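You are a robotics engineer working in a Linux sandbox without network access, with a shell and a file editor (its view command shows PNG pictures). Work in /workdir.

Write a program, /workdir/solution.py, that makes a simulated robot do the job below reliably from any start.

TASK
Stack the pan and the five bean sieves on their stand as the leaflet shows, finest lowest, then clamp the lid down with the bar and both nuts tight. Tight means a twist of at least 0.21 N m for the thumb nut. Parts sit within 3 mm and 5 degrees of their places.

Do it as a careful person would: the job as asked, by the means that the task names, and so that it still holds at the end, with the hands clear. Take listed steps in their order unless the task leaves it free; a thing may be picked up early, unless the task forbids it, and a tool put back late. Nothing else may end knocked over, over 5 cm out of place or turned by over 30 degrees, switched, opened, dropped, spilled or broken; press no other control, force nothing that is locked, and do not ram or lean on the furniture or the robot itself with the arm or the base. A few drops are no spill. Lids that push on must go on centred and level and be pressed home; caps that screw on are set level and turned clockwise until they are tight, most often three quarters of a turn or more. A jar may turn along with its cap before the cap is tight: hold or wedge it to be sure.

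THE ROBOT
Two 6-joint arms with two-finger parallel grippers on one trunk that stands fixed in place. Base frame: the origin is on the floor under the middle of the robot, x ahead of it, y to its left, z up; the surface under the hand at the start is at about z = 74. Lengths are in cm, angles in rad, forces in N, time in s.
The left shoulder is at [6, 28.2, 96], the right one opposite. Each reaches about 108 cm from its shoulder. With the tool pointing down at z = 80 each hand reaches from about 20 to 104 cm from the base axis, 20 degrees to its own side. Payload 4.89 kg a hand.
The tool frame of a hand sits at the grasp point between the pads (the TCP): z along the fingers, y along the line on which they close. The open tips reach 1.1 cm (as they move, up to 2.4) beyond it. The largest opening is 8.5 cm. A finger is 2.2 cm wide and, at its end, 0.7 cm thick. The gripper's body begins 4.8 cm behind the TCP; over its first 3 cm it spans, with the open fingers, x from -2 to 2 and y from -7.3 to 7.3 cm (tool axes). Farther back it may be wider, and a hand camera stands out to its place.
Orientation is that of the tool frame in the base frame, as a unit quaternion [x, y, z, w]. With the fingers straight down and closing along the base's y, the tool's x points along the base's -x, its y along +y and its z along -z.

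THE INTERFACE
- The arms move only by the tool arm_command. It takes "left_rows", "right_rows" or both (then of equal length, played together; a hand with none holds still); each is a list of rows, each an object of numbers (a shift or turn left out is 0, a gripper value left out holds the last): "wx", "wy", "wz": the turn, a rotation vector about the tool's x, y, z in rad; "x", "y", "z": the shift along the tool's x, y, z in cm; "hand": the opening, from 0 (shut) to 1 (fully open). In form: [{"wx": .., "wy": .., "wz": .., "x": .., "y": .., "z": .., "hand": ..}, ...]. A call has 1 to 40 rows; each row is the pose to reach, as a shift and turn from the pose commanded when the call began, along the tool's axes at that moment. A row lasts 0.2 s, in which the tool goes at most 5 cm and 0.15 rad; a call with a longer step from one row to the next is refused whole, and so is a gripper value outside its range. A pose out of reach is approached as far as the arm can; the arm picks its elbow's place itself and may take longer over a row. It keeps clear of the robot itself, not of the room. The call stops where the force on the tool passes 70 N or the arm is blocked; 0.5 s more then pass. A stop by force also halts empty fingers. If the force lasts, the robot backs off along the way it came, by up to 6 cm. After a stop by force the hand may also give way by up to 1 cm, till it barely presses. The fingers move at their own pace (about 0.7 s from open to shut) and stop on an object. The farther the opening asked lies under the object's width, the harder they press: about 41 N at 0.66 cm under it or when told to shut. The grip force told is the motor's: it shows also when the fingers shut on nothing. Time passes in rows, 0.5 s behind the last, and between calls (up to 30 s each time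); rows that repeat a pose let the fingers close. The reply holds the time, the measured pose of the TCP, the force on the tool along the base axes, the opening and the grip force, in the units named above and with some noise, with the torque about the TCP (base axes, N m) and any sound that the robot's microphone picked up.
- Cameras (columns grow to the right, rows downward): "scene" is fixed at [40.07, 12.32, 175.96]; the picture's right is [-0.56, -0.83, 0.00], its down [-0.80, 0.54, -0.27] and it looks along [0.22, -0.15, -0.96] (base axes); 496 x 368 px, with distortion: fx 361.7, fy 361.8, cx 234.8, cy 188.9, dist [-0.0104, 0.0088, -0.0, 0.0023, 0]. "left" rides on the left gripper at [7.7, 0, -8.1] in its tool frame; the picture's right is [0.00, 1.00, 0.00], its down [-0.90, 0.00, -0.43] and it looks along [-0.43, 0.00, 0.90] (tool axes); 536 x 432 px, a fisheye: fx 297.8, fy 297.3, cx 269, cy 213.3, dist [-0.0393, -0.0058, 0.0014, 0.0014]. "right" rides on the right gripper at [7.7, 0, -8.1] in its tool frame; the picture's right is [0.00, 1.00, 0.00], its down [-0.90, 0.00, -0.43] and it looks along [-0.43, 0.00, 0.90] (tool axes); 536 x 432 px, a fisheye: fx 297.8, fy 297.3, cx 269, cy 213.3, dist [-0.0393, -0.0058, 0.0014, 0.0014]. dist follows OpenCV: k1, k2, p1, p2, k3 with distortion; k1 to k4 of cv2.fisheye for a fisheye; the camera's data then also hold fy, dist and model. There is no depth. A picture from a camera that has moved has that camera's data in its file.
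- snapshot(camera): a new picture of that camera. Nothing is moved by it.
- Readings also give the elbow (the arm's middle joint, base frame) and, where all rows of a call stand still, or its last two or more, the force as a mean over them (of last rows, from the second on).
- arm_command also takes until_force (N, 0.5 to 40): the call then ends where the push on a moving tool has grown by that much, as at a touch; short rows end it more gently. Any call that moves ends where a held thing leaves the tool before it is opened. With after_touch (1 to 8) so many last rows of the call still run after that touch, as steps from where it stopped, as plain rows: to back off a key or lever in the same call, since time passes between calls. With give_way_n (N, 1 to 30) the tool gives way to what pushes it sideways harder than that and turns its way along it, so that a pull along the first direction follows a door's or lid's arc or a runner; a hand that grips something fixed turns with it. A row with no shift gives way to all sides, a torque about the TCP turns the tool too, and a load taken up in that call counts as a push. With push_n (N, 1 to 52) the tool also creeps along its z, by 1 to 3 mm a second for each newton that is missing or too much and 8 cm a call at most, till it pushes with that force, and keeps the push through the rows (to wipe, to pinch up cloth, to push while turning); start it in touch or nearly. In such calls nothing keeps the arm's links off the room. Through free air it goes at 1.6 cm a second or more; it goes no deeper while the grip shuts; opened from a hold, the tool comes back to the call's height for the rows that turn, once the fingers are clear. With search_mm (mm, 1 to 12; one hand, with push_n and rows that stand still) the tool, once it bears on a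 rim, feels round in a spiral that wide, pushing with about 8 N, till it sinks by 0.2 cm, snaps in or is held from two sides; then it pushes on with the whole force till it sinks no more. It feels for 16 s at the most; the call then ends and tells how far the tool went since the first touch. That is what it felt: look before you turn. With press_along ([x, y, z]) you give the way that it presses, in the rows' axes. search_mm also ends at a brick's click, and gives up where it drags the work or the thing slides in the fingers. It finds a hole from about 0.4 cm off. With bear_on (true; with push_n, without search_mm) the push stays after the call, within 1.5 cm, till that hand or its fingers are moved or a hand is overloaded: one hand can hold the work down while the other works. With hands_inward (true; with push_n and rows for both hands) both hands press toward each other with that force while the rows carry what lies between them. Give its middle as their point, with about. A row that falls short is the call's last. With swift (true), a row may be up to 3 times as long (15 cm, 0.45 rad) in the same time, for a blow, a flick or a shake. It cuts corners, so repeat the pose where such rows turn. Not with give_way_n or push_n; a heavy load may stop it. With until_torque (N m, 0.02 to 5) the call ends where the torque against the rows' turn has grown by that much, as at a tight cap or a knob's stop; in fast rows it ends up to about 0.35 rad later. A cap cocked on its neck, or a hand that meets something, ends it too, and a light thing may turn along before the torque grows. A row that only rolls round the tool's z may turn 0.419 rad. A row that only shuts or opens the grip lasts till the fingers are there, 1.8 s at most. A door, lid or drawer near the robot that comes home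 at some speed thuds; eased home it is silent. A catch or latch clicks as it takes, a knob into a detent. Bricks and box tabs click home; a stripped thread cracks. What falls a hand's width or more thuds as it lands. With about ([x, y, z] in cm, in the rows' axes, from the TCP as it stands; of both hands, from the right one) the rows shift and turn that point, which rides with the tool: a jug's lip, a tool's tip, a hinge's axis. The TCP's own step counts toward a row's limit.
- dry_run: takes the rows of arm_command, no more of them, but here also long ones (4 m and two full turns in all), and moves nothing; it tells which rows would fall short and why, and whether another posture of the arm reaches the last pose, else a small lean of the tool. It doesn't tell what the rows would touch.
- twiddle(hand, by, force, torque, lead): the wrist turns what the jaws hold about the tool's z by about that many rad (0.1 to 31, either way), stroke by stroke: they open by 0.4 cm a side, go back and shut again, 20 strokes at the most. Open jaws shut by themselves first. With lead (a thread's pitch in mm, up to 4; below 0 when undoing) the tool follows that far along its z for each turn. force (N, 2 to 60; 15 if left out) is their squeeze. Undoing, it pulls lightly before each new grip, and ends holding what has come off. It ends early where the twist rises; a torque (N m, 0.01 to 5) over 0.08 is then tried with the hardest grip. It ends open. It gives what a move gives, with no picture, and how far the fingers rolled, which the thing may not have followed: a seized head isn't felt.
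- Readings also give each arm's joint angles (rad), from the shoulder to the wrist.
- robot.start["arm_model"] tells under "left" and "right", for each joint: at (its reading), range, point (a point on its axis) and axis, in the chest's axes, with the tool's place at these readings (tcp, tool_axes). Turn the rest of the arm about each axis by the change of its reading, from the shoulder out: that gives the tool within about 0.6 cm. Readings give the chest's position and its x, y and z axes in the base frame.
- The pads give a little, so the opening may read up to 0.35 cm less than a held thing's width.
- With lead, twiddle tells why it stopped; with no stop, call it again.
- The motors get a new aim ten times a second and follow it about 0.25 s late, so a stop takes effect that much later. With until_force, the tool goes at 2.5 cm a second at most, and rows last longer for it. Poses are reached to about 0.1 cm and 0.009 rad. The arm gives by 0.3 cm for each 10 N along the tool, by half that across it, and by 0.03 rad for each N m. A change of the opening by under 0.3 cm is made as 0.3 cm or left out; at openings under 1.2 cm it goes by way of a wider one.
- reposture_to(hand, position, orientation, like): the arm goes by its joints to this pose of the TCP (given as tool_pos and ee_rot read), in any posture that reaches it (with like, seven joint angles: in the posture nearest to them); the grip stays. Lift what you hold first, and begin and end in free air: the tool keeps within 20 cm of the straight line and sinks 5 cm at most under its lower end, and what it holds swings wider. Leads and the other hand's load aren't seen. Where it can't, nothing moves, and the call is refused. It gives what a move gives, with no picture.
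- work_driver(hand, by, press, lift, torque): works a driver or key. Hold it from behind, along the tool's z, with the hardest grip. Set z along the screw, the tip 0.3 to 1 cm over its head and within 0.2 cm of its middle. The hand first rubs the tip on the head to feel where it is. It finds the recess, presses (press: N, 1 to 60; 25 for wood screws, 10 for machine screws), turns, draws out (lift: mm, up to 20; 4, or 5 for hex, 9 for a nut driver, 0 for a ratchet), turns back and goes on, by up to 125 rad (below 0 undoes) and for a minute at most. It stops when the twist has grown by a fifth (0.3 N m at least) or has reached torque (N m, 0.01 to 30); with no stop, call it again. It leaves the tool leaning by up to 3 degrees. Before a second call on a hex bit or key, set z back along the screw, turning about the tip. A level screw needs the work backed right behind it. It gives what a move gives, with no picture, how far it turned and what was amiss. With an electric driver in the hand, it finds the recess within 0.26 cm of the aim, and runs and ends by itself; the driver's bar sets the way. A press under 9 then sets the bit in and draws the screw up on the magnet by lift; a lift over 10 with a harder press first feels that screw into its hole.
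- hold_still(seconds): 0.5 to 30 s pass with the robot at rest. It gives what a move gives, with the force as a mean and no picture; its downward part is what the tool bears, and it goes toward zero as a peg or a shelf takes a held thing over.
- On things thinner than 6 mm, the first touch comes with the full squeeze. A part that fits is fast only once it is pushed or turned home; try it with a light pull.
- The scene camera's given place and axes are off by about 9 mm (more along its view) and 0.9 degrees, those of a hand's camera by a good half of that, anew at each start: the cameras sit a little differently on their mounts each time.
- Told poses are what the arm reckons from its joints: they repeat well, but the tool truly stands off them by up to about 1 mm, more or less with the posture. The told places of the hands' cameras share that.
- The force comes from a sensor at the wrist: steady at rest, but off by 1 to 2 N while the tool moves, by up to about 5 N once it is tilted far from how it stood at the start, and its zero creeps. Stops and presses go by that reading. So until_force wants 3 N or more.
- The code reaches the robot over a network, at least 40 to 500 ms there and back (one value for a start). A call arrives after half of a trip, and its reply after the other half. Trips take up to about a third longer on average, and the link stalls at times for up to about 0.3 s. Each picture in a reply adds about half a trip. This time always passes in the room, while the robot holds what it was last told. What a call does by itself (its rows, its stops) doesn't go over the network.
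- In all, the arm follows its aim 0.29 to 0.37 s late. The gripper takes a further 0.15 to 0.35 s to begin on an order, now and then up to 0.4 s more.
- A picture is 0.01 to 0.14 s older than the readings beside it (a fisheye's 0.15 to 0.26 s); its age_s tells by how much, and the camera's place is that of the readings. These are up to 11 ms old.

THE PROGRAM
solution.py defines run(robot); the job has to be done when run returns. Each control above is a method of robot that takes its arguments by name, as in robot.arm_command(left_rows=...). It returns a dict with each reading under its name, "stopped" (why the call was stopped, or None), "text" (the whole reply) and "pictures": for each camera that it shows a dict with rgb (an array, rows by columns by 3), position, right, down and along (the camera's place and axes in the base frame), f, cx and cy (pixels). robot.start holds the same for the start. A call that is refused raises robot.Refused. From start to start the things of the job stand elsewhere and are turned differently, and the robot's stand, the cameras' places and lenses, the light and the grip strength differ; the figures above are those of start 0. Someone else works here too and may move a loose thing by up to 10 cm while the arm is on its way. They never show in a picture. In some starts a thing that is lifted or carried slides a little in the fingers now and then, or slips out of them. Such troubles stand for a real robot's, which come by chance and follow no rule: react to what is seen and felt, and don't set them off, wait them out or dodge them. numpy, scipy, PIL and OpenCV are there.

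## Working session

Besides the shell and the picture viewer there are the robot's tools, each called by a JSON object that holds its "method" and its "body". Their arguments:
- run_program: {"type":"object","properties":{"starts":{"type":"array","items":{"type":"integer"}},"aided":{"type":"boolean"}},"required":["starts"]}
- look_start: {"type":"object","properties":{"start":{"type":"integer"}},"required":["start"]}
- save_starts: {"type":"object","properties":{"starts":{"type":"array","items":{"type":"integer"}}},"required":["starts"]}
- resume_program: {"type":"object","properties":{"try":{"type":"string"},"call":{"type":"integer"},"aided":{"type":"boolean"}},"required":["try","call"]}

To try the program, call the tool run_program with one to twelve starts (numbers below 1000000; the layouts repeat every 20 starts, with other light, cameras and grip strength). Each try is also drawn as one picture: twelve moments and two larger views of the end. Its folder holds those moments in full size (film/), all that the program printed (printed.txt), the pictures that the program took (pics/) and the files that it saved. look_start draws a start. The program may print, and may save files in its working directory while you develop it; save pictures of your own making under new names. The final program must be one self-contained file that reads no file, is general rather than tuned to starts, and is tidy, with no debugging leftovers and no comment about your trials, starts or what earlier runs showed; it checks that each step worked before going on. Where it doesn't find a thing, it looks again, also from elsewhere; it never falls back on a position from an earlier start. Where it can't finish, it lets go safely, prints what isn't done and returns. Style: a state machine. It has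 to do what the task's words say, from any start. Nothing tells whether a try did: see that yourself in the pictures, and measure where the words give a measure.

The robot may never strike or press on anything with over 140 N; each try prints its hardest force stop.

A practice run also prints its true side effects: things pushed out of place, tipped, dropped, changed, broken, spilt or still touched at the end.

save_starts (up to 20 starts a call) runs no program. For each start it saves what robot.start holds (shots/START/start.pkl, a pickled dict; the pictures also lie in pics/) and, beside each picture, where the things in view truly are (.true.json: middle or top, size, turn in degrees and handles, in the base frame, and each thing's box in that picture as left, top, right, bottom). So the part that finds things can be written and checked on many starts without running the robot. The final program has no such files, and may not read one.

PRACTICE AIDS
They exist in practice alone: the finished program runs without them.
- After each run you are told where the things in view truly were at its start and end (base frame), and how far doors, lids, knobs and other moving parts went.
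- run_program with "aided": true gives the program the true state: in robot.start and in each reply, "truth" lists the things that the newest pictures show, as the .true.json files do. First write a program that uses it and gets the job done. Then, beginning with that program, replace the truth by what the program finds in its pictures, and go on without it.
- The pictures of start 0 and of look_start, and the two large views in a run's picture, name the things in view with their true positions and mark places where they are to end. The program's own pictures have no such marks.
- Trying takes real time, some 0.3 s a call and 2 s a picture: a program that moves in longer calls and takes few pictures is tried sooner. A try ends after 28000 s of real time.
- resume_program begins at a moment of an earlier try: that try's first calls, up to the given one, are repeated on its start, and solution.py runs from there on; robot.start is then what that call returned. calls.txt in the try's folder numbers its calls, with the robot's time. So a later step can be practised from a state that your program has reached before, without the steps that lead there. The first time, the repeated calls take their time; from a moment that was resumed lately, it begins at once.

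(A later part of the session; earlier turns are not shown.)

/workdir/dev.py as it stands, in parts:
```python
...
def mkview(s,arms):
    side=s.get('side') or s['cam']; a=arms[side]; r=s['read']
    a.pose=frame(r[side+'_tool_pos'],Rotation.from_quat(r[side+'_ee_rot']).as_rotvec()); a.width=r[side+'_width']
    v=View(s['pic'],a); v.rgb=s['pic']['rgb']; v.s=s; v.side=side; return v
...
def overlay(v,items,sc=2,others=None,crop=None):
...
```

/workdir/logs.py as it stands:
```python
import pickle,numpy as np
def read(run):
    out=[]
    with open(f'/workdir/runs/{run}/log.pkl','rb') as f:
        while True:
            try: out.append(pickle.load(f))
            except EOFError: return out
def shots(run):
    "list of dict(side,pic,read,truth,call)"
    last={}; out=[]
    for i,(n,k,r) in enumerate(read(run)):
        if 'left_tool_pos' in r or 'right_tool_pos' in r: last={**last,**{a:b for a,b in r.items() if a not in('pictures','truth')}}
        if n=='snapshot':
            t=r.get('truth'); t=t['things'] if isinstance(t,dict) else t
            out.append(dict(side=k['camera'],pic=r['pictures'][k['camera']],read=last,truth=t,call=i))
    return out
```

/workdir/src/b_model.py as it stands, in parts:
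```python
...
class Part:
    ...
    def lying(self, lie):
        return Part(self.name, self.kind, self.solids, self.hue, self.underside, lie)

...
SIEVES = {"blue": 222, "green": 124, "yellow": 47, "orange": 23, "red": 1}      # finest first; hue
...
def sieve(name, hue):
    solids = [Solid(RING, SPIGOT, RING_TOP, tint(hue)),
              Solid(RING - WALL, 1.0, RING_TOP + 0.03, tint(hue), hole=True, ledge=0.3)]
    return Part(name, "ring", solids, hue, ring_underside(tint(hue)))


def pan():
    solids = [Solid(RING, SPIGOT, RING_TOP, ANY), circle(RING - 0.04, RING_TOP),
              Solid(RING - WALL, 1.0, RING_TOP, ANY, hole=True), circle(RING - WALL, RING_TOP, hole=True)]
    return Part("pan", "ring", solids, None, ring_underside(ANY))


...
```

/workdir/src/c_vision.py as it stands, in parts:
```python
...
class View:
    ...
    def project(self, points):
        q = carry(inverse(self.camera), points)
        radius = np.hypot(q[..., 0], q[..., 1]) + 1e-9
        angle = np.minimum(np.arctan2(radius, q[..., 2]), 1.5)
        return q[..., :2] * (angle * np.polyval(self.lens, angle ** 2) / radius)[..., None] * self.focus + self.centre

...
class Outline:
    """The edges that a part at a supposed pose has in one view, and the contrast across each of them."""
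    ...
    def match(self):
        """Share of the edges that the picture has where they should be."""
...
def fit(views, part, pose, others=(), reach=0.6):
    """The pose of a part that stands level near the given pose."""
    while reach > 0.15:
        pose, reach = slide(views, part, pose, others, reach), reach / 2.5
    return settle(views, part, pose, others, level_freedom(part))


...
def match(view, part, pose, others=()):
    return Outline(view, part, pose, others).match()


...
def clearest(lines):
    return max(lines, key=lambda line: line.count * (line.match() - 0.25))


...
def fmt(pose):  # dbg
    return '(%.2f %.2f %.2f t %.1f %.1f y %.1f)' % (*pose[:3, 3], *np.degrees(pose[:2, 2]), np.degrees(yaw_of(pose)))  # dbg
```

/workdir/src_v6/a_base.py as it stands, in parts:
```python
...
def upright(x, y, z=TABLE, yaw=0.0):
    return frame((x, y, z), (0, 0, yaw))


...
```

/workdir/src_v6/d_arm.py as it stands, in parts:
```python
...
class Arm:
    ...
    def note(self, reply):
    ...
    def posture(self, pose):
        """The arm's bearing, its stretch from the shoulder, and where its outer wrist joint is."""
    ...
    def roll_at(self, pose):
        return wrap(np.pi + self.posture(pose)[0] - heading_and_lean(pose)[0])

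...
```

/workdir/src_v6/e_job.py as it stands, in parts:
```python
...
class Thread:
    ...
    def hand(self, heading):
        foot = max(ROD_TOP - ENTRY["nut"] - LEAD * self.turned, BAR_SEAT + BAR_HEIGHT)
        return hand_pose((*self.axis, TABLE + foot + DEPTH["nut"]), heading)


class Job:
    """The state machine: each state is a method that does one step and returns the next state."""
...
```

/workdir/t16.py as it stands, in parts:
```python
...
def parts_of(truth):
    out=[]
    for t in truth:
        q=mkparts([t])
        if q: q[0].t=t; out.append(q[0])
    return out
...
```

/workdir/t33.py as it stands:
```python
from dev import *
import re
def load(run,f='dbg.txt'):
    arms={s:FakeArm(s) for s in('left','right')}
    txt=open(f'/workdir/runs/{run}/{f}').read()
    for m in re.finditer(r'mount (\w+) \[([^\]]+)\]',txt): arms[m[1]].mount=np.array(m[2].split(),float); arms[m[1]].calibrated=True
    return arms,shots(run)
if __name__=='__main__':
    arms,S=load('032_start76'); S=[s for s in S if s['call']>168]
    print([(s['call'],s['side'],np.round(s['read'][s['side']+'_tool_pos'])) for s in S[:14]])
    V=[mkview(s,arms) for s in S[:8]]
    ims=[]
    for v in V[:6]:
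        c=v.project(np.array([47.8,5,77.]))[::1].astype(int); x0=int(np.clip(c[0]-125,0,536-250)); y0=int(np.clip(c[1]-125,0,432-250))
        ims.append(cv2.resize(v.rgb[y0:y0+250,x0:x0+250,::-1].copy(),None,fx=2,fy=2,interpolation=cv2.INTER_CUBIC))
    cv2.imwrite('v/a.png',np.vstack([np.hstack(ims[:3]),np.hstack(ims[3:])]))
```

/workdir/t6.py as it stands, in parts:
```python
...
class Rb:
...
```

```bash
cd /workdir; for r in 1101; do sed -n '/== approach pan/,$p' runs/033_start$r/dbg.txt | grep -v "propped\|== recover\|== take" | head -100 | cut -c1-210; done
```

```text
== approach pan right t 57.4 call 36
      find pan 0.67 (52.28 -31.08 74.00 t 0.0 0.0 y 0.0)
      grasp right (51.84 -36.25 78.13 t 28.6 -0.0 y 180.0) cost 9.2 moved 0.09 gap 11.33 _turn2 (46.75 -30.18 79.80 t 24.8 43.0 y 60.0)
      grip 0.53 [-1.37 -0.86  0.11] (51.86 -36.26 78.19 t 28.8 0.3 y -179.9)
== _turn2 pan right t 80.8 call 42
   [46 t=94.2 stopped in row 11 (right hand): the force on the tool changed by as much as was asked; the]
      laid (46.83 -30.17 80.02 t 25.1 42.9 y 59.5) (46.75 -30.18 79.80 t 24.8 43.0 y 60.0) 0.53 [-3.1 -3.4  1.3]
TRUTH pan [([52.6, -30.9, 79.4], 90)] [ 52.4 -30.7  79.4] 90
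== approach pan right t 99.8 call 50
        rolled (52.34 -31.24 74.00 t 0.0 0.0 y 58.4) (52.20 -31.10 74.00 t 0.0 -0.0 y -120.0) 0.82 0.59
      find pan 0.57 (53.47 -29.44 79.30 t -30.1 -48.7 y 59.4)
      grasp right (50.43 -25.24 79.78 t -25.9 -41.9 y -121.7) cost 8.0 moved 0.34 gap 1.38 _turn2 (51.75 -26.30 79.58 t 28.6 -0.0 y 180.0)
      grip 0.39 [1.37 0.5  2.54] (50.43 -25.25 79.79 t -26.0 -41.7 y -122.4)
== _turn2 pan right t 119.9 call 57
   [61 t=132.5 stopped in row 12 (right hand): the force on the tool changed by as much as was asked; the]
      laid (51.75 -26.26 79.64 t 28.5 0.2 y 179.9) (51.75 -26.30 79.58 t 28.6 -0.0 y 180.0) 0.39 [-0.9 -1.  -0.4]
TRUTH pan [([51.9, -30.8, 75.8], 180)] [ 52.2 -31.1  75.8] 180
== locate pan right t 138.1 call 65
      find pan 0.85 (51.78 -30.75 77.54 t 4.6 -0.1 y -180.0)
== approach pan right t 141.5 call 68
INVERTED pan
      find pan 0.69 (52.03 -30.70 77.60 t 0.0 0.0 y 180.0)
      grasp right (51.58 -35.50 79.58 t 28.6 0.0 y -180.0) cost 7.5 moved 0.40 gap 11.56 _turn2 (45.69 -31.85 79.80 t 25.7 42.4 y 58.8)
      grip 0.39 [-1.17 -0.57  0.27] (51.64 -35.48 79.60 t 28.4 -0.1 y -179.4)
== _turn2 pan right t 159.1 call 74
   [76 t=164.8 stopped in row 18 (right hand): the held thing left the tool; the commanded pose is now th]
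pan: the right arm stopped: stopped in row 18 (right hand): the held thing left the tool; the commanded pose is now the measured one
== locate pan right t 167.4 call 78
        rolled (49.74 -27.85 74.00 t 0.0 0.0 y -119.0) (51.96 -30.76 74.00 t 0.0 0.0 y 58.8) 1.00 0.32
      find pan 0.61 (52.72 -26.75 78.37 t 1.4 5.4 y 179.8)
== approach pan right t 171.7 call 81
      find pan 0.68 (53.26 -26.35 77.60 t 0.0 0.0 y 180.0)
      grasp right (52.80 -31.15 79.58 t 28.6 -0.1 y 179.8) cost 8.7 moved 0.80 gap 8.84 _turn2 (49.95 -20.84 79.80 t 48.0 -12.5 y -14.6)
      grip 0.28 [-1.7  -0.46  0.21] (52.80 -31.17 79.59 t 28.9 -0.4 y 179.8)
== _turn2 pan right t 190.0 call 87
   [90 t=199.2 stopped in row 11 (right hand): the held thing left the tool; the commanded pose is now th]
pan: the right arm stopped: stopped in row 11 (right hand): the held thing left the tool; the commanded pose is now the measured one
== locate pan right t 201.8 call 92
        rolled (56.41 -18.38 74.00 t 0.0 0.0 y 168.3) (52.78 -26.54 74.00 t 0.0 -0.0 y -14.6) 0.95 0.35
      find pan 0.30 None
        rolled (57.15 -17.07 74.00 t 0.0 0.0 y 166.6) (52.78 -26.54 74.00 t 0.0 -0.0 y -14.6) 0.97 0.30
      find pan 0.51 (70.13 -53.13 74.00 t 0.0 0.0 y 0.0)
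== approach pan right t 216.3 call 98
      find pan 0.68 (70.23 -53.22 74.00 t 0.0 0.0 y 0.0)
      grasp right (71.84 -48.17 77.85 t 28.0 -16.2 y 150.0) cost 14.1 moved 0.14 gap 3.64 drag_clear (63.95 -43.58 77.85 t 28.0 -16.2 y 150.0)
      grip 0.56 [-0.8  -0.09  0.95] (71.79 -48.14 77.85 t 28.1 -16.1 y 149.9)
== drag_clear pan right t 237.4 call 104
== approach pan right t 244.1 call 106
      find pan 0.78 (61.92 -48.20 74.00 t 0.0 0.0 y 0.0)
      grasp right (61.92 -43.02 77.80 t 0.0 0.0 y 180.0) cost 6.8 moved 0.60 gap 4.42 lift False
      grip 0.45 [-0.5   0.5   0.76] (61.91 -43.05 77.76 t 0.2 -0.1 y -179.5)
== lift pan right t 258.7 call 112
      in hand pan (0.03 -5.05 3.76 t -0.3 -0.1 y -179.5) 0.92 | loose (0.06 -5.00 3.71 t -0.4 -0.3 y -179.5) 0.94 
== sight pan right t 261.8 call 115
      in hand pan (-0.08 -5.03 3.76 t -0.3 -0.1 y -179.5) 0.89 | loose (-0.05 -4.99 3.69 t -0.4 -0.3 y -179.5) 0.90 
      stand (68.40 -10.29 74.00 t 0.0 0.0 y 88.7) 0.8735632183908046
== lower pan right t 268.1 call 118
      in hand pan (-0.07 -5.03 3.76 t -0.3 -0.1 y -179.5) 0.85 | loose (-0.05 -5.01 3.72 t -0.5 -0.2 y -179.5) 0.86 
   [123 t=276.6 stopped in row 10 (right hand): the force on the tool changed by as much as was asked; the]
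      touched True short 0.03 [0.02 0.01] [-0.9  1.1  1.6]
== inspect pan right t 276.6 call 123
      stand (68.41 -10.29 74.00 t 0.0 0.0 y 88.8) 0.8862973760932945
      seated pan (0.01 -0.05 0.04 t -1.2 1.0 y 0.0) 0.7639751552795031
== _accept2 pan right t 281.6 call 127
== approach pan right t 281.6 call 127
      find blue 0.95 (60.90 19.35 74.00 t 0.0 0.0 y 0.0)
      grasp left (60.45 24.53 78.13 t 28.6 -0.0 y 180.0) cost 10.2 moved 0.38 gap 8.32 _turn2 (59.94 25.18 79.80 t -43.0 -24.8 y -150.0)
      grip 0.53 [ 1.6  -0.06 -0.29] (60.43 24.57 78.06 t 28.6 -0.1 y 179.6)
== _turn2 blue left t 296.8 call 134
   [138 t=309.4 stopped in row 12 (left hand): the force on the tool changed by as much as was asked; the ]
      laid (59.97 25.18 79.94 t -43.0 -24.9 y -150.3) (59.94 25.18 79.80 t -43.0 -24.8 y -150.0) 0.53 [-2.3 -1.  -0.1]
TRUTH blue [([60.8, 19.5, 79.4], 90)] [60.5 19.5 79.4] 90
== approach blue left t 315.3 call 142
        rolled (61.24 19.45 74.00 t 0.0 0.0 y 30.1) (60.86 19.73 74.00 t 0.0 0.0 y 30.0) 0.83 0.53
      find blue 0.49 (59.26 18.30 79.40 t 49.0 29.6 y -149.5)
      grasp left (55.10 21.40 79.92 t 41.6 25.1 y 31.0) cost 8.2 moved 0.48 gap 4.08 _turn2 (58.07 15.80 79.58 t 24.8 -14.3 y 150.0)
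      grip 0.31 [ 2.4  -0.5   0.98] (55.16 21.44 79.87 t 41.6 25.1 y 31.0)
== _turn2 blue left t 333.7 call 149
   [153 t=347.5 stopped in row 12 (left hand): the force on the tool changed by as much as was asked; the ]
      laid (58.11 15.81 79.56 t 24.8 -14.3 y 150.0) (58.07 15.80 79.58 t 24.8 -14.3 y 150.0) 0.31 [ 2.2 -0.9 -0.9]
TRUTH blue [([60.6, 19.8, 75.8], 180)] [60.9 19.7 75.8] 180
== locate blue left t 353.2 call 157
      find blue 0.71 (60.91 19.75 77.60 t 0.0 0.0 y 180.0)
== approach blue left t 356.7 call 160
INVERTED blue
      find blue 0.70 (60.77 19.76 77.60 t 0.0 0.0 y 180.0)
      grasp left (57.98 15.83 79.58 t 24.8 -14.3 y 150.0) cost 10.3 moved 0.15 gap 3.40 _turn2 (54.89 21.81 79.80 t 43.0 24.8 y 30.0)
      grip 0.28 [ 1.16 -0.99 -0.48] (58.00 15.80 79.58 t 24.6 -14.2 y 150.0)
== _turn2 blue left t 372.1 call 166
      laid (54.97 21.83 79.56 t 43.0 24.7 y 29.8) (54.89 21.81 79.80 t 43.0 24.8 y 30.0) 0.28 [ 2.4 -0.2  2. ]
TRUTH blue [([60.8, 19.3, 79.4], 90)] [60.6 19.5 79.4] 90
== approach blue left t 391.2 call 174
        rolled (61.02 19.45 74.00 t 0.0 0.0 y 30.6) (60.91 19.75 74.00 t 0.0 0.0 y 30.0) 0.62 0.38
      find blue 0.40 None
        rolled (61.18 19.49 74.00 t 0.0 0.0 y 30.2) (60.91 19.75 74.00 t 0.0 0.0 y 30.0) 1.00 0.71
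      find blue 0.65 (59.28 18.38 79.35 t 49.5 28.8 y 30.2)
        rolled (61.02 19.39 74.00 t 0.0 0.0 y 31.1) (61.18 19.49 74.00 t 0.0 0.0 y 30.2) 0.63 0.40
      find blue 0.40 None
        rolled (61.22 19.42 74.00 t 0.0 0.0 y 29.6) (61.18 19.49 74.00 t 0.0 0.0 y 30.2) 1.00 0.69
      find blue 0.63 (59.31 18.34 79.35 t 49.8 28.3 y 29.6)
```

```bash
cd /workdir; grep -n "rolled\|^== approach\|blocked\|grasp \|left the tool" runs/033_start1104/dbg.txt | grep -v "^[0-9]*:[a-z]" | head -64 | cut -c1-190
cat > t38.py <<'E'
from t33 import *
from t16 import parts_of
def wheels(run):
    arms,S=load(run); seen=[]
    for s in S:
        if s['side']=='scene' or not s['truth']: continue
        P=parts_of(s['truth']); W=[p for p in P if p.kind=='ring' and 80<p.t['tilt']<100]
        if not W: continue
        v=mkview(s,arms); p=W[0]
        if any(np.abs(v.hand-h).max()<1 for h in seen): continue
        seen.append(v.hand); yield v,p,[q for q in P if q.t['tilt']<5 and q.t['centre'][2]<95]
if __name__=='__main__':
    C=[]
    for run in('033_start1101','033_start1104','033_start1112'):
        for v,p,O in wheels(run):
            w=p.lying(p.side); c=np.array(p.t['centre'])
            l=clearest([Outline(v,w,fit([v],w,upright(c[0],c[1],74,y),O,1.2),O) for y in np.arange(36)*np.pi/18])
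            v.s=None
            C.append((run,v,p.name,l.pose,[q.t for q in O],c))
            print(len(C)-1,run,p.name,v.hand[:3,3].round(),c,fmt(l.pose),'%.2f %.2f'%(l.share,l.match()))
    pickle.dump([(r,{k:getattr(v,k) for k in v.__dict__ if k not in('arm','fingers')},v.arm.mount,v.fingers and [f[0] for f in v.fingers],n,pose,O,c) for r,v,n,pose,O,c in C],open('wheels.pkl','wb'))
    ims=[]
    for r,v,n,pose,O,c in [e for e in C if e[1].hand[2,3]<95][:8]:
        p=pan() if n=='pan' else sieve(n,SIEVES[n]); q=v.project(c).astype(int); x0=int(np.clip(q[0]-110,0,536-220)); y0=int(np.clip(q[1]-110,0,432-220))
        ims.append(overlay(v,[(p.lying(p.side),pose)],2,None,crop=(x0,y0,x0+220,y0+220)))
    cv2.imwrite('v/a.png',np.vstack([np.hstack(ims[:4]),np.hstack(ims[4:8])]))
E
python3 t38.py
```

```text
27:== approach pan right t 63.3 call 36
29:      grasp right (67.49 -19.97 78.13 t 24.8 14.3 y -150.0) cost 10.3 moved 0.32 gap 4.06 _turn2 (75.76 -23.02 79.80 t -24.8 43.0 y 120.0)
35:   [49 t=107.7 stopped in row 3 (right hand): the arm was blocked; the commanded pose is now the measured]
38:   [52 t=111.7 stopped in row 3 (right hand): the arm was blocked; the commanded pose is now the measured]
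47:        rolled (70.24 -23.70 74.00 t 0.0 0.0 y 121.8) (70.32 -23.94 74.00 t 0.0 -0.0 y -60.0) 1.00 0.51
54:        rolled (71.35 -24.33 74.00 t 0.0 0.0 y 123.0) (70.32 -23.94 74.00 t 0.0 -0.0 y -60.0) 1.00 0.53
61:        rolled (70.89 -24.24 74.00 t 0.0 0.0 y -55.5) (70.32 -23.94 74.00 t 0.0 -0.0 y -60.0) 1.00 0.81
63:== approach pan right t 138.3 call 64
69:        rolled (71.04 -24.27 74.00 t 0.0 0.0 y 120.6) (70.89 -24.24 74.00 t 0.0 -0.0 y -55.5) 0.83 0.54
71:      grasp right (64.94 -23.23 79.93 t 27.4 -41.3 y -56.5) cost 6.8 moved 0.46 gap 1.79 _turn2 (70.07 -19.49 79.58 t 28.6 2.2 y -175.5)
85:== approach pan right t 187.4 call 82
93:      grasp right (70.73 -28.97 79.58 t 28.6 -0.0 y 180.0) cost 9.3 moved 0.25 gap 5.29 _turn2 (64.77 -25.57 79.80 t 24.8 43.0 y 60.0)
98:   [94 t=224.9 stopped in row 6 (right hand): the arm was blocked (forearm on something outside); the com]
107:        rolled (71.26 -24.20 74.00 t 0.0 0.0 y -121.7) (71.01 -24.35 74.00 t 0.0 0.0 y 60.0) 1.00 0.69
109:== approach pan right t 236.2 call 100
115:        rolled (71.20 -24.28 74.00 t 0.0 0.0 y 58.5) (70.96 -24.25 74.00 t 0.0 0.0 y 58.5) 0.61 0.71
117:      grasp right (67.80 -19.93 79.29 t -26.0 -42.4 y -121.5) cost 7.0 moved 0.24 gap 2.83 _turn2 (68.09 -19.92 78.13 t 25.2 13.7 y -151.5)
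123:== approach pan right t 276.4 call 114
130:      grasp right (68.72 -20.04 77.80 t -0.0 -0.0 y -150.0) cost 6.0 moved 0.79 gap 5.05 lift False
146:== approach pan right t 316.9 call 135
148:      grasp left (59.45 21.37 77.80 t 0.0 0.0 y 120.0) cost 6.5 moved 0.29 gap 7.92 lift False
165:== approach blue left t 357.9 call 157
167:      grasp right (69.81 -37.95 77.80 t 0.0 0.0 y -135.0) cost 6.5 moved 0.18 gap 11.38 lift False
184:== approach green right t 400.2 call 179
186:      grasp left (76.82 29.45 78.13 t 28.6 -0.0 y 180.0) cost 11.0 moved 0.40 gap 12.66 _turn2 (60.42 28.21 79.80 t -24.8 -43.0 y -120.0)
193:== approach yellow left t 437.2 call 194
199:        rolled (64.14 24.11 74.00 t 0.0 0.0 y 61.8) (63.93 23.95 74.00 t 0.0 0.0 y 60.0) 0.84 0.77
201:      grasp left (57.93 22.70 79.80 t 23.5 43.7 y 61.8) cost 8.7 moved 0.25 gap 5.40 _turn2 (61.15 20.02 79.58 t 24.8 -14.3 y 150.0)
212:== approach yellow left t 483.3 call 212
220:      grasp left (63.84 28.73 79.58 t 28.6 -0.0 y 180.0) cost 10.6 moved 0.06 gap 14.08 _turn2 (69.39 -18.45 79.80 t -25.9 -42.3 y -121.5)
227:== approach yellow left t 520.1 call 226
233:        rolled (71.63 -24.28 74.00 t 0.0 0.0 y -118.8) (71.30 -24.52 74.00 t 0.0 -0.0 y -121.5) 0.68 0.48
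240:        rolled (71.91 -24.00 74.00 t 0.0 0.0 y 63.5) (71.30 -24.52 74.00 t 0.0 -0.0 y -121.5) 1.00 0.60
247:        rolled (71.73 -24.58 74.00 t 0.0 0.0 y -116.6) (71.91 -24.00 74.00 t 0.0 0.0 y 63.5) 0.76 0.73
249:      grasp right (75.49 -28.62 79.80 t 22.2 44.4 y 63.4) cost 6.7 moved 11.36 gap 11.30 _turn2 (68.44 -20.19 78.13 t 25.2 13.7 y -151.5)
255:        rolled (71.66 -24.29 74.00 t 0.0 0.0 y -118.8) (71.73 -24.58 74.00 t 0.0 -0.0 y -116.6) 0.64 0.40
262:        rolled (72.46 -24.26 74.00 t 0.0 0.0 y 62.0) (71.73 -24.58 74.00 t 0.0 -0.0 y -116.6) 1.00 0.56
269:        rolled (71.57 -24.39 74.00 t 0.0 0.0 y -116.8) (71.86 -24.56 74.00 t 0.0 -0.0 y -116.5) 0.65 0.54
276:        rolled (71.98 -24.03 74.00 t 0.0 0.0 y 63.1) (71.86 -24.56 74.00 t 0.0 -0.0 y -116.5) 1.00 0.62
283:        rolled (71.59 -24.35 74.00 t 0.0 0.0 y -117.2) (72.06 -24.61 74.00 t 0.0 -0.0 y -116.7) 0.65 0.46
290:        rolled (71.80 -24.56 74.00 t 0.0 0.0 y -116.4) (72.06 -24.61 74.00 t 0.0 -0.0 y -116.7) 1.00 0.62
300:        rolled (71.87 -24.62 74.00 t 0.0 0.0 y -116.8) (71.80 -24.56 74.00 t 0.0 -0.0 y -116.4) 1.00 0.60
302:== approach yellow right t 634.0 call 260
308:        rolled (71.59 -24.32 74.00 t 0.0 0.0 y -118.0) (71.87 -24.62 74.00 t 0.0 -0.0 y -116.8) 0.64 0.38
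315:        rolled (72.02 -24.02 74.00 t 0.0 0.0 y 62.9) (71.87 -24.62 74.00 t 0.0 -0.0 y -116.8) 1.00 0.63
322:        rolled (71.66 -24.25 74.00 t 0.0 0.0 y -118.8) (71.82 -24.54 74.00 t 0.0 -0.0 y -116.2) 0.65 0.35
329:        rolled (72.01 -24.04 74.00 t 0.0 0.0 y 63.0) (71.82 -24.54 74.00 t 0.0 -0.0 y -116.2) 1.00 0.60
336:        rolled (71.60 -24.36 74.00 t 0.0 0.0 y -117.2) (71.87 -24.58 74.00 t 0.0 -0.0 y -116.4) 0.62 0.39
343:        rolled (72.06 -24.05 74.00 t 0.0 0.0 y 62.8) (71.87 -24.58 74.00 t 0.0 -0.0 y -116.4) 1.00 0.58
350:        rolled (71.57 -24.31 74.00 t 0.0 0.0 y -117.9) (71.93 -24.59 74.00 t 0.0 -0.0 y -116.5) 0.65 0.41
352:      grasp right (66.05 -23.75 80.69 t 22.1 43.8 y 63.2) cost 5.8 moved 0.47 gap 4.16 _turn2 (70.72 -29.68 78.13 t 28.6 -0.7 y 178.5)
359:== approach yellow right t 742.5 call 292
366:      grasp right (67.21 -22.22 77.80 t -0.0 0.0 y -120.0) cost 5.1 moved 0.54 gap 2.95 lift False
383:== approach yellow right t 782.6 call 313
385:      grasp left (82.23 10.31 77.80 t 0.0 0.0 y 135.0) cost 6.6 moved 0.41 gap 5.02 lift False
402:== approach orange left t 824.1 call 335
404:      grasp left (40.47 16.10 78.13 t 24.8 -14.3 y 150.0) cost 8.8 moved 0.30 gap 14.70 _turn2 (34.85 15.38 79.80 t -24.8 -43.0 y -120.0)
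411:== approach red left t 858.4 call 349
417:        rolled (38.27 11.47 74.00 t 0.0 0.0 y 61.1) (38.36 11.12 74.00 t 0.0 0.0 y 60.0) 0.88 0.70
419:      grasp right (40.45 5.49 79.80 t 24.0 43.4 y 61.1) cost 6.0 moved 0.39 gap 4.67 _turn2 (68.62 -20.52 79.58 t 25.2 13.7 y -151.5)
433:== approach red right t 905.7 call 367
441:      grasp right (70.90 -29.31 79.58 t 28.6 -0.0 y 180.0) cost 9.6 moved 0.13 gap 6.29 _turn2 (65.03 -25.58 79.80 t 25.9 42.3 y 58.5)
447:   [380 t=943.6 stopped in row 2 (right hand): the arm was blocked (forearm on something outside); the com]
456:        rolled (71.55 -25.39 74.00 t 0.0 0.0 y 53.1) (71.30 -24.52 74.00 t 0.0 0.0 y 58.5) 1.00 0.72
0 033_start1101 pan [ 52. -23.  87.] [ 52.6 -30.9  79.4] (52.33 -31.24 74.00 t 0.0 0.0 y 58.2) 0.82 0.60
1 033_start1101 blue [53. 21. 87.] [60.8 19.5 79.4] (61.24 19.54 74.00 t 0.0 0.0 y 32.7) 0.82 0.54
2 033_start1101 blue [62. 27. 87.] [60.8 19.3 79.4] (61.10 19.41 74.00 t 0.0 0.0 y 28.8) 0.64 0.51
3 033_start1101 blue [ 56.  19. 108.] [60.8 19.3 79.4] (61.15 19.52 74.00 t 0.0 0.0 y 30.7) 1.00 0.72
4 033_start1104 pan [ 66. -22. 108.] [ 70.9 -23.6  79.3] (70.15 -23.92 74.00 t 0.0 0.0 y 124.2) 1.00 0.51
5 033_start1104 pan [ 64. -14. 110.] [ 70.9 -23.6  79.3] (71.36 -24.33 74.00 t 0.0 0.0 y 122.9) 1.00 0.52
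6 033_start1104 pan [ 68. -34. 110.] [ 70.9 -23.6  79.3] (70.90 -24.23 74.00 t 0.0 0.0 y -55.5) 1.00 0.81
7 033_start1104 pan [ 63. -21.  87.] [ 70.9 -23.6  79.3] (71.29 -24.05 74.00 t 0.0 0.0 y 124.0) 0.83 0.55
8 033_start1104 pan [ 67. -26. 108.] [ 70.9 -24.4  79.4] (71.23 -24.19 74.00 t 0.0 0.0 y -121.5) 1.00 0.70
9 033_start1104 pan [ 69. -18.  87.] [ 70.9 -24.4  79.4] (71.19 -24.28 74.00 t 0.0 0.0 y 58.4) 0.61 0.71
10 033_start1104 yellow [56. 20. 87.] [63.9 23.7 79.4] (64.14 24.11 74.00 t 0.0 0.0 y 61.9) 0.84 0.77
11 033_start1104 yellow [ 65. -26.  87.] [ 71.7 -24.   79.3] (71.58 -24.39 74.00 t 0.0 0.0 y -117.0) 0.69 0.61
12 033_start1104 yellow [ 69. -23. 108.] [ 71.7 -24.   79.3] (72.87 -24.57 74.00 t 0.0 0.0 y -120.7) 1.00 0.46
13 033_start1104 red [39.  3. 87.] [38.1 11.1 79.4] (38.26 11.47 74.00 t 0.0 0.0 y 61.4) 0.88 0.71
14 033_start1104 red [ 70. -19.  87.] [ 71.2 -25.4  79.3] (71.49 -25.53 74.00 t 0.0 0.0 y 55.9) 0.66 0.41
15 033_start1104 red [ 67. -27. 108.] [ 71.2 -25.4  79.3] (71.53 -25.38 74.00 t 0.0 0.0 y 53.5) 1.00 0.71
16 033_start1112 pan [ 72. -21.  87.] [ 72.6 -29.1  79.3] (72.44 -29.37 74.00 t 0.0 0.0 y 58.3) 0.82 0.65
17 033_start1112 pan [ 65. -33.  87.] [ 72.6 -29.1  79.3] (72.39 -29.52 74.00 t 0.0 0.0 y -121.7) 0.83 0.77
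18 033_start1112 yellow [49. 24. 87.] [56.3 20.8 79.4] (56.43 20.52 74.00 t 0.0 0.0 y -59.1) 0.85 0.71
19 033_start1112 yellow [63. 19. 87.] [55.6 20.6 79.4] (55.75 20.56 74.00 t 0.0 0.0 y -56.6) 0.62 0.37
20 033_start1112 yellow [ 52.  22. 108.] [55.6 20.6 79.4] (55.77 20.40 74.00 t 0.0 0.0 y -58.9) 1.00 0.86
21 033_start1112 red [73. -4. 87.] [68.5  3.  79.4] (68.47 3.38 74.00 t 0.0 0.0 y 90.8) 0.87 0.76
22 033_start1112 red [74. -2. 87.] [68.8  3.6 79.4] (68.75 3.20 74.00 t 0.0 0.0 y -89.4) 0.65 0.60
```

View /workdir/v/a.png

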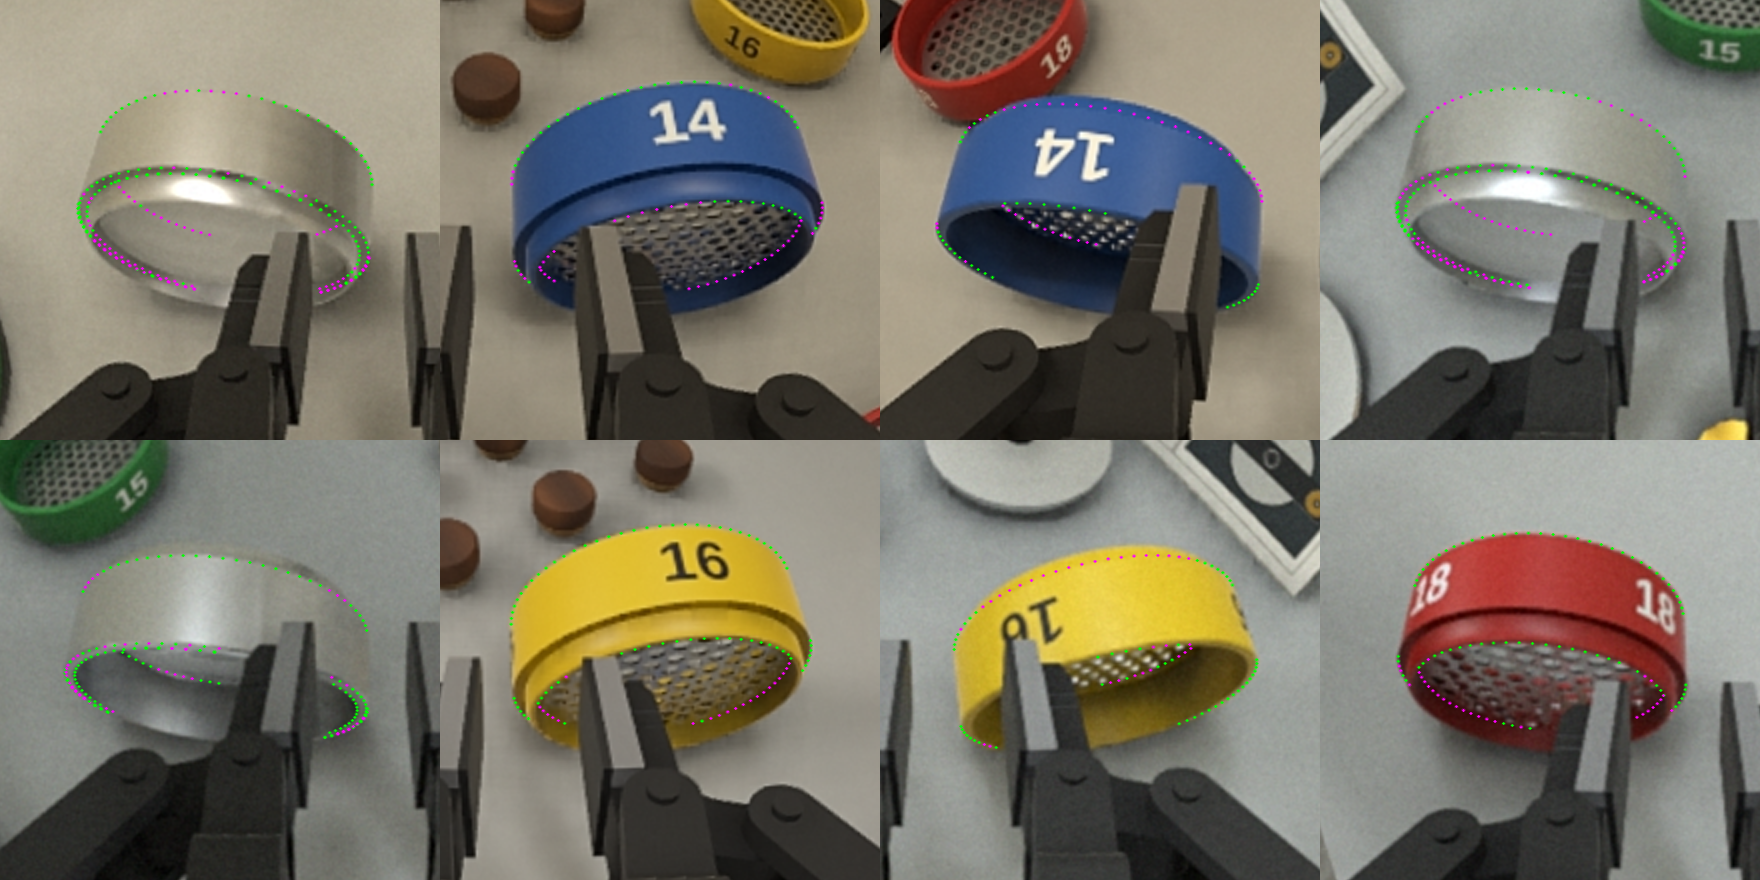

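```bash
cd /workdir; sed -n '27,40p;93,100p;441,449p' runs/033_start1104/dbg.txt | cut -c1-220; cat > t39.py <<'E'
from t6 import *
L=read('033_start1104'); J=Job(Rb(L[0][2])); a=J.arms[1]
print(L[0][2]['arm_model']['right']['range'])
for i in (45,46,47,48,49,50,51,52,53,92,93,94,95,379,380):
    n,k,r=L[i]
    if 'right_tool_pos' not in r: continue
    a.note(r); b,st,kn=a.posture(a.pose)
    print(i,n,len(k.get('right_rows',[])),fmt(a.pose),np.round(r['right_joint angles'],2),'elbow',r['right_elbow'],'F',r['right_wrist_force'],'knuckle',kn.round(1),'roll %.2f'%a.roll_at(a.pose),(r['stopped'] or '')[28:90])
E
python3 t39.py
```

```text
== approach pan right t 63.3 call 36
      find pan 0.68 (70.46 -24.23 74.00 t 0.0 0.0 y 0.0)
      grasp right (67.49 -19.97 78.13 t 24.8 14.3 y -150.0) cost 10.3 moved 0.32 gap 4.06 _turn2 (75.76 -23.02 79.80 t -24.8 43.0 y 120.0)
== take pan right t 81.6 call 39
      grip 0.53 [0.37 1.38 2.94] (67.52 -19.96 78.15 t 24.8 14.3 y -150.4)
== _turn2 pan right t 88.7 call 42
   [46 t=102.5 stopped in row 12 (right hand): the force on the tool changed by as much as was asked; the]
      laid (75.81 -23.04 79.92 t -24.8 43.0 y 119.3) (75.76 -23.02 79.80 t -24.8 43.0 y 120.0) 0.53 [3.1 2.1 1.5]
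   [49 t=107.7 stopped in row 3 (right hand): the arm was blocked; the commanded pose is now the measured]
pan: the right arm stopped: stopped in row 3 (right hand): the arm was blocked; the commanded pose is now the measured one
== recover pan right t 107.7 call 49
   [52 t=111.7 stopped in row 3 (right hand): the arm was blocked; the commanded pose is now the measured]
pan: the right arm stopped: stopped in row 3 (right hand): the arm was blocked; the commanded pose is now the measured one
== recover pan right t 111.7 call 52
      grasp right (70.73 -28.97 79.58 t 28.6 -0.0 y 180.0) cost 9.3 moved 0.25 gap 5.29 _turn2 (64.77 -25.57 79.80 t 24.8 43.0 y 60.0)
== take pan right t 195.7 call 85
      grip 0.39 [-0.1   0.62  2.78] (70.73 -28.97 79.58 t 28.6 -0.3 y -179.9)
== _turn2 pan right t 206.1 call 88
      laid (64.78 -25.57 79.52 t 24.7 43.0 y 59.9) (64.77 -25.57 79.80 t 24.8 43.0 y 60.0) 0.31 [2.3 2.2 4.1]
   [94 t=224.9 stopped in row 6 (right hand): the arm was blocked (forearm on something outside); the com]
pan: the right arm stopped: stopped in row 6 (right hand): the arm was blocked (forearm on something outside); the commanded pose is now the measured one
== recover pan right t 224.9 call 94
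      grasp right (70.90 -29.31 79.58 t 28.6 -0.0 y 180.0) cost 9.6 moved 0.13 gap 6.29 _turn2 (65.03 -25.58 79.80 t 25.9 42.3 y 58.5)
== take red right t 914.2 call 370
      grip 0.31 [-0.32  0.53  2.61] (70.87 -29.37 79.55 t 28.5 -0.3 y 179.7)
== _turn2 red right t 923.7 call 373
   [377 t=937.9 stopped in row 11 (right hand): the force on the tool changed by as much as was asked; the]
      laid (64.94 -25.61 80.14 t 25.8 42.5 y 59.3) (65.03 -25.58 79.80 t 25.9 42.3 y 58.5) 0.31 [2.7 2.1 4.7]
   [380 t=943.6 stopped in row 2 (right hand): the arm was blocked (forearm on something outside); the com]
red: the right arm stopped: stopped in row 2 (right hand): the arm was blocked (forearm on something outside); the commanded pose is now the measured one
== recover red right t 943.6 call 380
[[-2.96706, 2.96706], [-1.65806, 1.95477], [0.0, 0.0], [0.03491, 2.86234], [-1.15192, 4.76475], [-2.96706, 2.96706], [-3.05433, 3.05433]]
45 arm_command 17 (75.70 -23.00 81.75 t -24.7 43.0 y 120.2) [-0.16  1.04  0.    0.96  1.18  0.83  0.55] elbow [42.19, -47.1, 117.6] F [2.7, 2.2, -1.1] knuckle [ 77.3 -53.6 101.2] roll 0.89 
46 arm_command 12 (75.81 -23.04 79.92 t -24.8 43.0 y 119.3) [-0.16  1.07  0.    0.96  1.19  0.83  0.56] elbow [42.89, -47.2, 116.49] F [3.1, 2.1, 1.5] knuckle [ 77.4 -53.6  99.4] roll 0.89 d): the force on the tool changed by as much as was asked; the
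47 arm_command 2 (75.81 -23.04 79.91 t -24.8 43.0 y 119.3) [-0.16  1.07  0.    0.96  1.19  0.83  0.56] elbow [42.89, -47.2, 116.49] F [3.3, 1.9, 0.3] knuckle [ 77.4 -53.6  99.4] roll 0.89 
48 arm_command 6 (76.93 -24.85 81.36 t -25.2 42.9 y 119.4) [-0.18  1.09  0.    0.88  1.12  0.85  0.53] elbow [43.11, -47.98, 115.81] F [2.9, 2.1, 0.0] knuckle [ 78.6 -55.2 100.9] roll 0.87 
49 arm_command 7 (76.79 -24.85 82.59 t -25.0 42.9 y 119.4) [-0.18  1.07  0.    0.88  1.1   0.85  0.54] elbow [42.7, -47.91, 116.61] F [3.2, 1.8, 0.1] knuckle [ 78.4 -55.3 102.1] roll 0.87 ): the arm was blocked; the commanded pose is now the measured
50 hold_still 0 (76.79 -24.85 82.58 t -25.0 42.9 y 119.4) [-0.18  1.07  0.    0.88  1.1   0.85  0.54] elbow [42.7, -47.91, 116.61] F [3.0, 1.8, 0.2] knuckle [ 78.4 -55.3 102.1] roll 0.87 
51 arm_command 2 (76.79 -24.85 82.58 t -25.0 42.9 y 119.4) [-0.18  1.07  0.    0.88  1.1   0.85  0.54] elbow [42.7, -47.91, 116.61] F [3.2, 2.0, -0.2] knuckle [ 78.4 -55.3 102.1] roll 0.87 
52 arm_command 7 (76.82 -24.84 84.56 t -25.0 42.9 y 119.4) [-0.18  1.04  0.    0.87  1.07  0.85  0.54] elbow [42.29, -47.82, 117.29] F [3.6, 1.8, 0.0] knuckle [ 78.4 -55.2 104.1] roll 0.87 ): the arm was blocked; the commanded pose is now the measured
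53 hold_still 0 (76.81 -24.84 84.55 t -25.0 42.9 y 119.4) [-0.18  1.04  0.    0.87  1.07  0.85  0.54] elbow [42.29, -47.82, 117.29] F [3.0, 1.9, 0.2] knuckle [ 78.4 -55.2 104.1] roll 0.87 
92 arm_command 12 (64.78 -25.57 79.52 t 24.7 43.0 y 59.9) [-0.32  0.76  0.    2.18  3.29  0.56  1.97] elbow [34.11, -50.41, 126.69] F [2.3, 2.2, 4.1] knuckle [ 41.  -53.7  88.4] roll 1.77 
93 arm_command 2 (64.79 -25.57 79.52 t 24.8 42.9 y 59.9) [-0.32  0.76  0.    2.18  3.29  0.56  1.97] elbow [34.09, -50.4, 126.8] F [2.6, 2.2, 4.1] knuckle [ 41.  -53.7  88.4] roll 1.77 
94 arm_command 6 (63.49 -25.94 80.70 t 24.7 42.9 y 59.8) [-0.33  0.71  0.    2.23  3.25  0.56  1.93] elbow [32.4, -50.39, 128.2] F [1.9, 0.8, 3.7] knuckle [ 39.5 -53.8  89.9] roll 1.76 ): the arm was blocked (forearm on something outside); the com
95 hold_still 0 (63.49 -25.93 80.71 t 24.6 43.0 y 60.0) [-0.33  0.71  0.    2.23  3.25  0.56  1.93] elbow [32.4, -50.39, 128.2] F [2.0, 0.8, 3.6] knuckle [ 39.5 -53.8  89.9] roll 1.75 
379 arm_command 6 (63.61 -27.45 81.56 t 25.5 42.3 y 58.6) [-0.36  0.68  0.    2.24  3.21  0.56  1.92] elbow [31.2, -50.79, 129.09] F [2.0, 2.2, 4.0] knuckle [ 39.  -54.7  91. ] roll 1.75 
380 arm_command 7 (63.51 -27.46 82.04 t 25.5 42.4 y 58.0) [-0.36  0.66  0.    2.24  3.2   0.56  1.92] elbow [30.72, -50.62, 129.51] F [-0.4, 3.6, 3.0] knuckle [ 38.9 -54.7  91.4] roll 1.75 ): the arm was blocked (forearm on something outside); the com
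```

```bash
cd /workdir; cat > t40.py <<'E'
from dev import *
import re
for run,rng in (('033_start1101',list(range(72,78))+list(range(85,92))+list(range(113,119))+list(range(164,171))),('033_start1112',range(70,80))):
    L=read(run)
    for i in rng:
        n,k,r=L[i]
        for sd in('right','left'):
          if sd+'_rows' in k or (n=='hold_still' and sd=='right'):
            print(run[-4:],i,n[:4],len(k.get(sd+'_rows',[])),'t',r['clock'],r[sd+'_tool_pos'],'w',r[sd+'_width'],'g',r[sd+'_gripper_force'],'F',r.get(sd+'_mean force',r[sd+'_wrist_force']),'T',r[sd+'_torque'],(r['stopped'] or '')[11:60], re.findall(r'(?i)sound[^\n]*',r['text']))
E
python3 t40.py; grep -n "left the tool" -B6 runs/033_start1112/dbg.txt | cut -c1-150 | head -12
```

```text
1101 72 arm_ 5 t 155.2 [50.09, -35.49, 82.08] w 1.99 g 0.0 F [-1.4, -0.7, 0.3] T [0.09, -0.18, 0.06]  []
1101 73 arm_ 8 t 157.5 [51.56, -35.51, 79.6] w 1.99 g 0.2 F [-1.2, -0.5, 0.4] T [0.05, -0.13, 0.04]  []
1101 74 arm_ 2 t 159.1 [51.64, -35.48, 79.6] w 0.39 g 18.6 F [-1.17, -0.57, 0.27] T [0.08, -0.13, 0.07]  []
1101 75 arm_ 4 t 160.6 [51.54, -35.54, 81.56] w 0.39 g 19.0 F [-1.3, -0.6, -1.6] T [0.02, -0.2, 0.04]  []
1101 76 arm_ 18 t 164.8 [48.71, -33.79, 107.52] w 0.0 g 16.6 F [-2.3, -2.2, -0.3] T [0.26, -0.27, 0.02] row 18 (right hand): the held thing left the tool []
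1101 77 hold 0 t 165.9 [48.71, -33.79, 107.51] w 0.0 g 17.2 F [-2.29, -1.95, -0.24] T [0.23, -0.28, 0.01]  []
1101 85 arm_ 5 t 185.9 [51.35, -31.13, 82.12] w 2.07 g 0.1 F [-1.5, -0.7, 0.0] T [0.1, -0.2, 0.06]  []
1101 86 arm_ 8 t 188.2 [52.82, -31.17, 79.6] w 2.07 g 0.2 F [-1.5, -0.8, 0.3] T [0.08, -0.19, 0.07]  []
1101 87 arm_ 2 t 190.0 [52.8, -31.17, 79.59] w 0.28 g 17.7 F [-1.7, -0.46, 0.21] T [0.01, -0.21, 0.04]  []
1101 88 arm_ 4 t 191.5 [52.8, -31.12, 81.57] w 0.31 g 17.1 F [-1.5, -0.8, -1.5] T [0.05, -0.19, 0.05]  []
1101 89 arm_ 21 t 196.5 [51.47, -25.98, 107.57] w 0.31 g 17.7 F [-1.3, -1.4, -0.8] T [0.17, -0.15, 0.15]  []
1101 90 arm_ 21 t 199.2 [50.17, -21.65, 107.51] w 0.0 g 17.8 F [-1.5, -1.9, 0.2] T [0.16, -0.11, 0.28] row 11 (right hand): the held thing left the tool []
1101 91 hold 0 t 200.3 [50.19, -21.65, 107.48] w 0.0 g 17.5 F [-1.29, -1.8, 0.47] T [0.16, -0.07, 0.25]  []
1101 113 hold 0 t 259.8 [61.91, -43.05, 77.76] w 0.45 g 19.4 F [-0.58, 0.52, 0.82] T [-0.04, -0.15, 0.0]  []
1101 115 arm_ 5 t 261.8 [61.94, -43.01, 79.78] w 0.45 g 19.3 F [-0.8, 0.7, -0.9] T [-0.04, -0.13, -0.02]  []
1101 116 arm_ 21 t 267.0 [63.37, -7.23, 103.61] w 0.45 g 19.3 F [-0.5, 0.2, -1.1] T [-0.02, -0.02, -0.01]  []
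1101 117 hold 0 t 268.1 [63.39, -7.23, 103.63] w 0.45 g 18.9 F [-0.67, -0.04, -0.74] T [0.02, -0.06, -0.01]  []
1101 164 arm_ 5 t 368.0 [56.63, 16.58, 82.15] w 2.04 g 0.0 F [1.4, -0.6, -0.9] T [0.05, 0.13, 0.0]  []
1101 165 arm_ 8 t 370.3 [58.0, 15.8, 79.57] w 2.04 g 0.1 F [1.0, -1.1, -1.0] T [0.12, 0.07, 0.03]  []
1101 166 arm_ 2 t 372.1 [58.0, 15.8, 79.58] w 0.28 g 17.7 F [1.16, -0.99, -0.48] T [0.04, 0.12, -0.02]  []
1101 167 arm_ 4 t 373.6 [57.96, 15.85, 81.58] w 0.31 g 17.3 F [1.4, -0.7, -2.3] T [0.03, 0.12, -0.03]  []
1101 168 arm_ 18 t 378.0 [56.47, 18.57, 107.53] w 0.31 g 18.0 F [2.6, -0.9, -1.3] T [0.08, 0.3, 0.09]  []
1101 169 arm_ 19 t 382.5 [54.82, 21.79, 81.75] w 0.31 g 16.6 F [2.1, -0.1, 0.3] T [-0.06, 0.35, 0.17]  []
1101 170 arm_ 12 t 385.6 [54.97, 21.83, 79.56] w 0.28 g 17.4 F [2.4, -0.2, 2.0] T [-0.06, 0.3, 0.2]  []
1112 70 arm_ 2 t 178.5 [68.09, -27.42, 79.51] w 2.08 g 0.0 F [-0.57, 0.95, 0.75] T [-0.17, -0.02, -0.1]  []
1112 71 arm_ 6 t 180.6 [67.3, -28.67, 81.93] w 2.08 g 0.0 F [-0.1, 1.0, 0.8] T [-0.17, 0.05, -0.07]  []
1112 72 arm_ 7 t 182.9 [67.38, -28.5, 103.48] w 2.08 g 0.1 F [-0.2, 1.6, 0.1] T [-0.21, 0.0, -0.09]  []
1112 74 arm_ 11 t 186.5 [69.44, -29.51, 108.01] w 8.47 g 0.1 F [-0.2, 0.7, 0.3] T [-0.08, -0.01, -0.02]  []
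1112 75 hold 0 t 187.8 [69.43, -29.54, 108.02] w 8.47 g 0.0 F [-0.21, 0.39, 0.16] T [-0.07, -0.06, -0.02]  []
1112 77 arm_ 13 t 195.6 [67.57, -26.59, 88.24] w 2.08 g 0.0 F [-0.9, 1.2, -0.2] T [-0.05, -0.09, -0.13]  []
1112 78 hold 0 t 197.0 [67.58, -26.59, 88.27] w 2.08 g 0.1 F [-1.29, 1.0, -0.08] T [-0.02, -0.09, -0.12]  []
80-        propped 0.35 (80.74 -36.83 77.13 t -0.0 9.7 y 0.0) 1.00 0.33
81-      find pan 0.70 (72.51 -29.22 77.60 t 0.0 0.0 y 180.0)
82-      grasp right (69.74 -25.27 79.58 t 24.9 14.2 y -150.2) cost 11.4 moved 0.64 gap 1.69 _turn2 (70.45 -23.15 79.80 t -24.4 -43.2 y -119.5)
83-== take pan right t 197.0 call 79
84-      grip 0.36 [-0.51  2.09  1.01] (69.80 -25.24 79.57 t 25.0 14.4 y -150.3)
85-== _turn2 pan right t 207.7 call 82
86:   [85 t=215.8 stopped in row 7 (right hand): the held thing left the tool; the commanded pose is now the]
87:pan: the right arm stopped: stopped in row 7 (right hand): the held thing left the tool; the commanded pose is now the measured one
```

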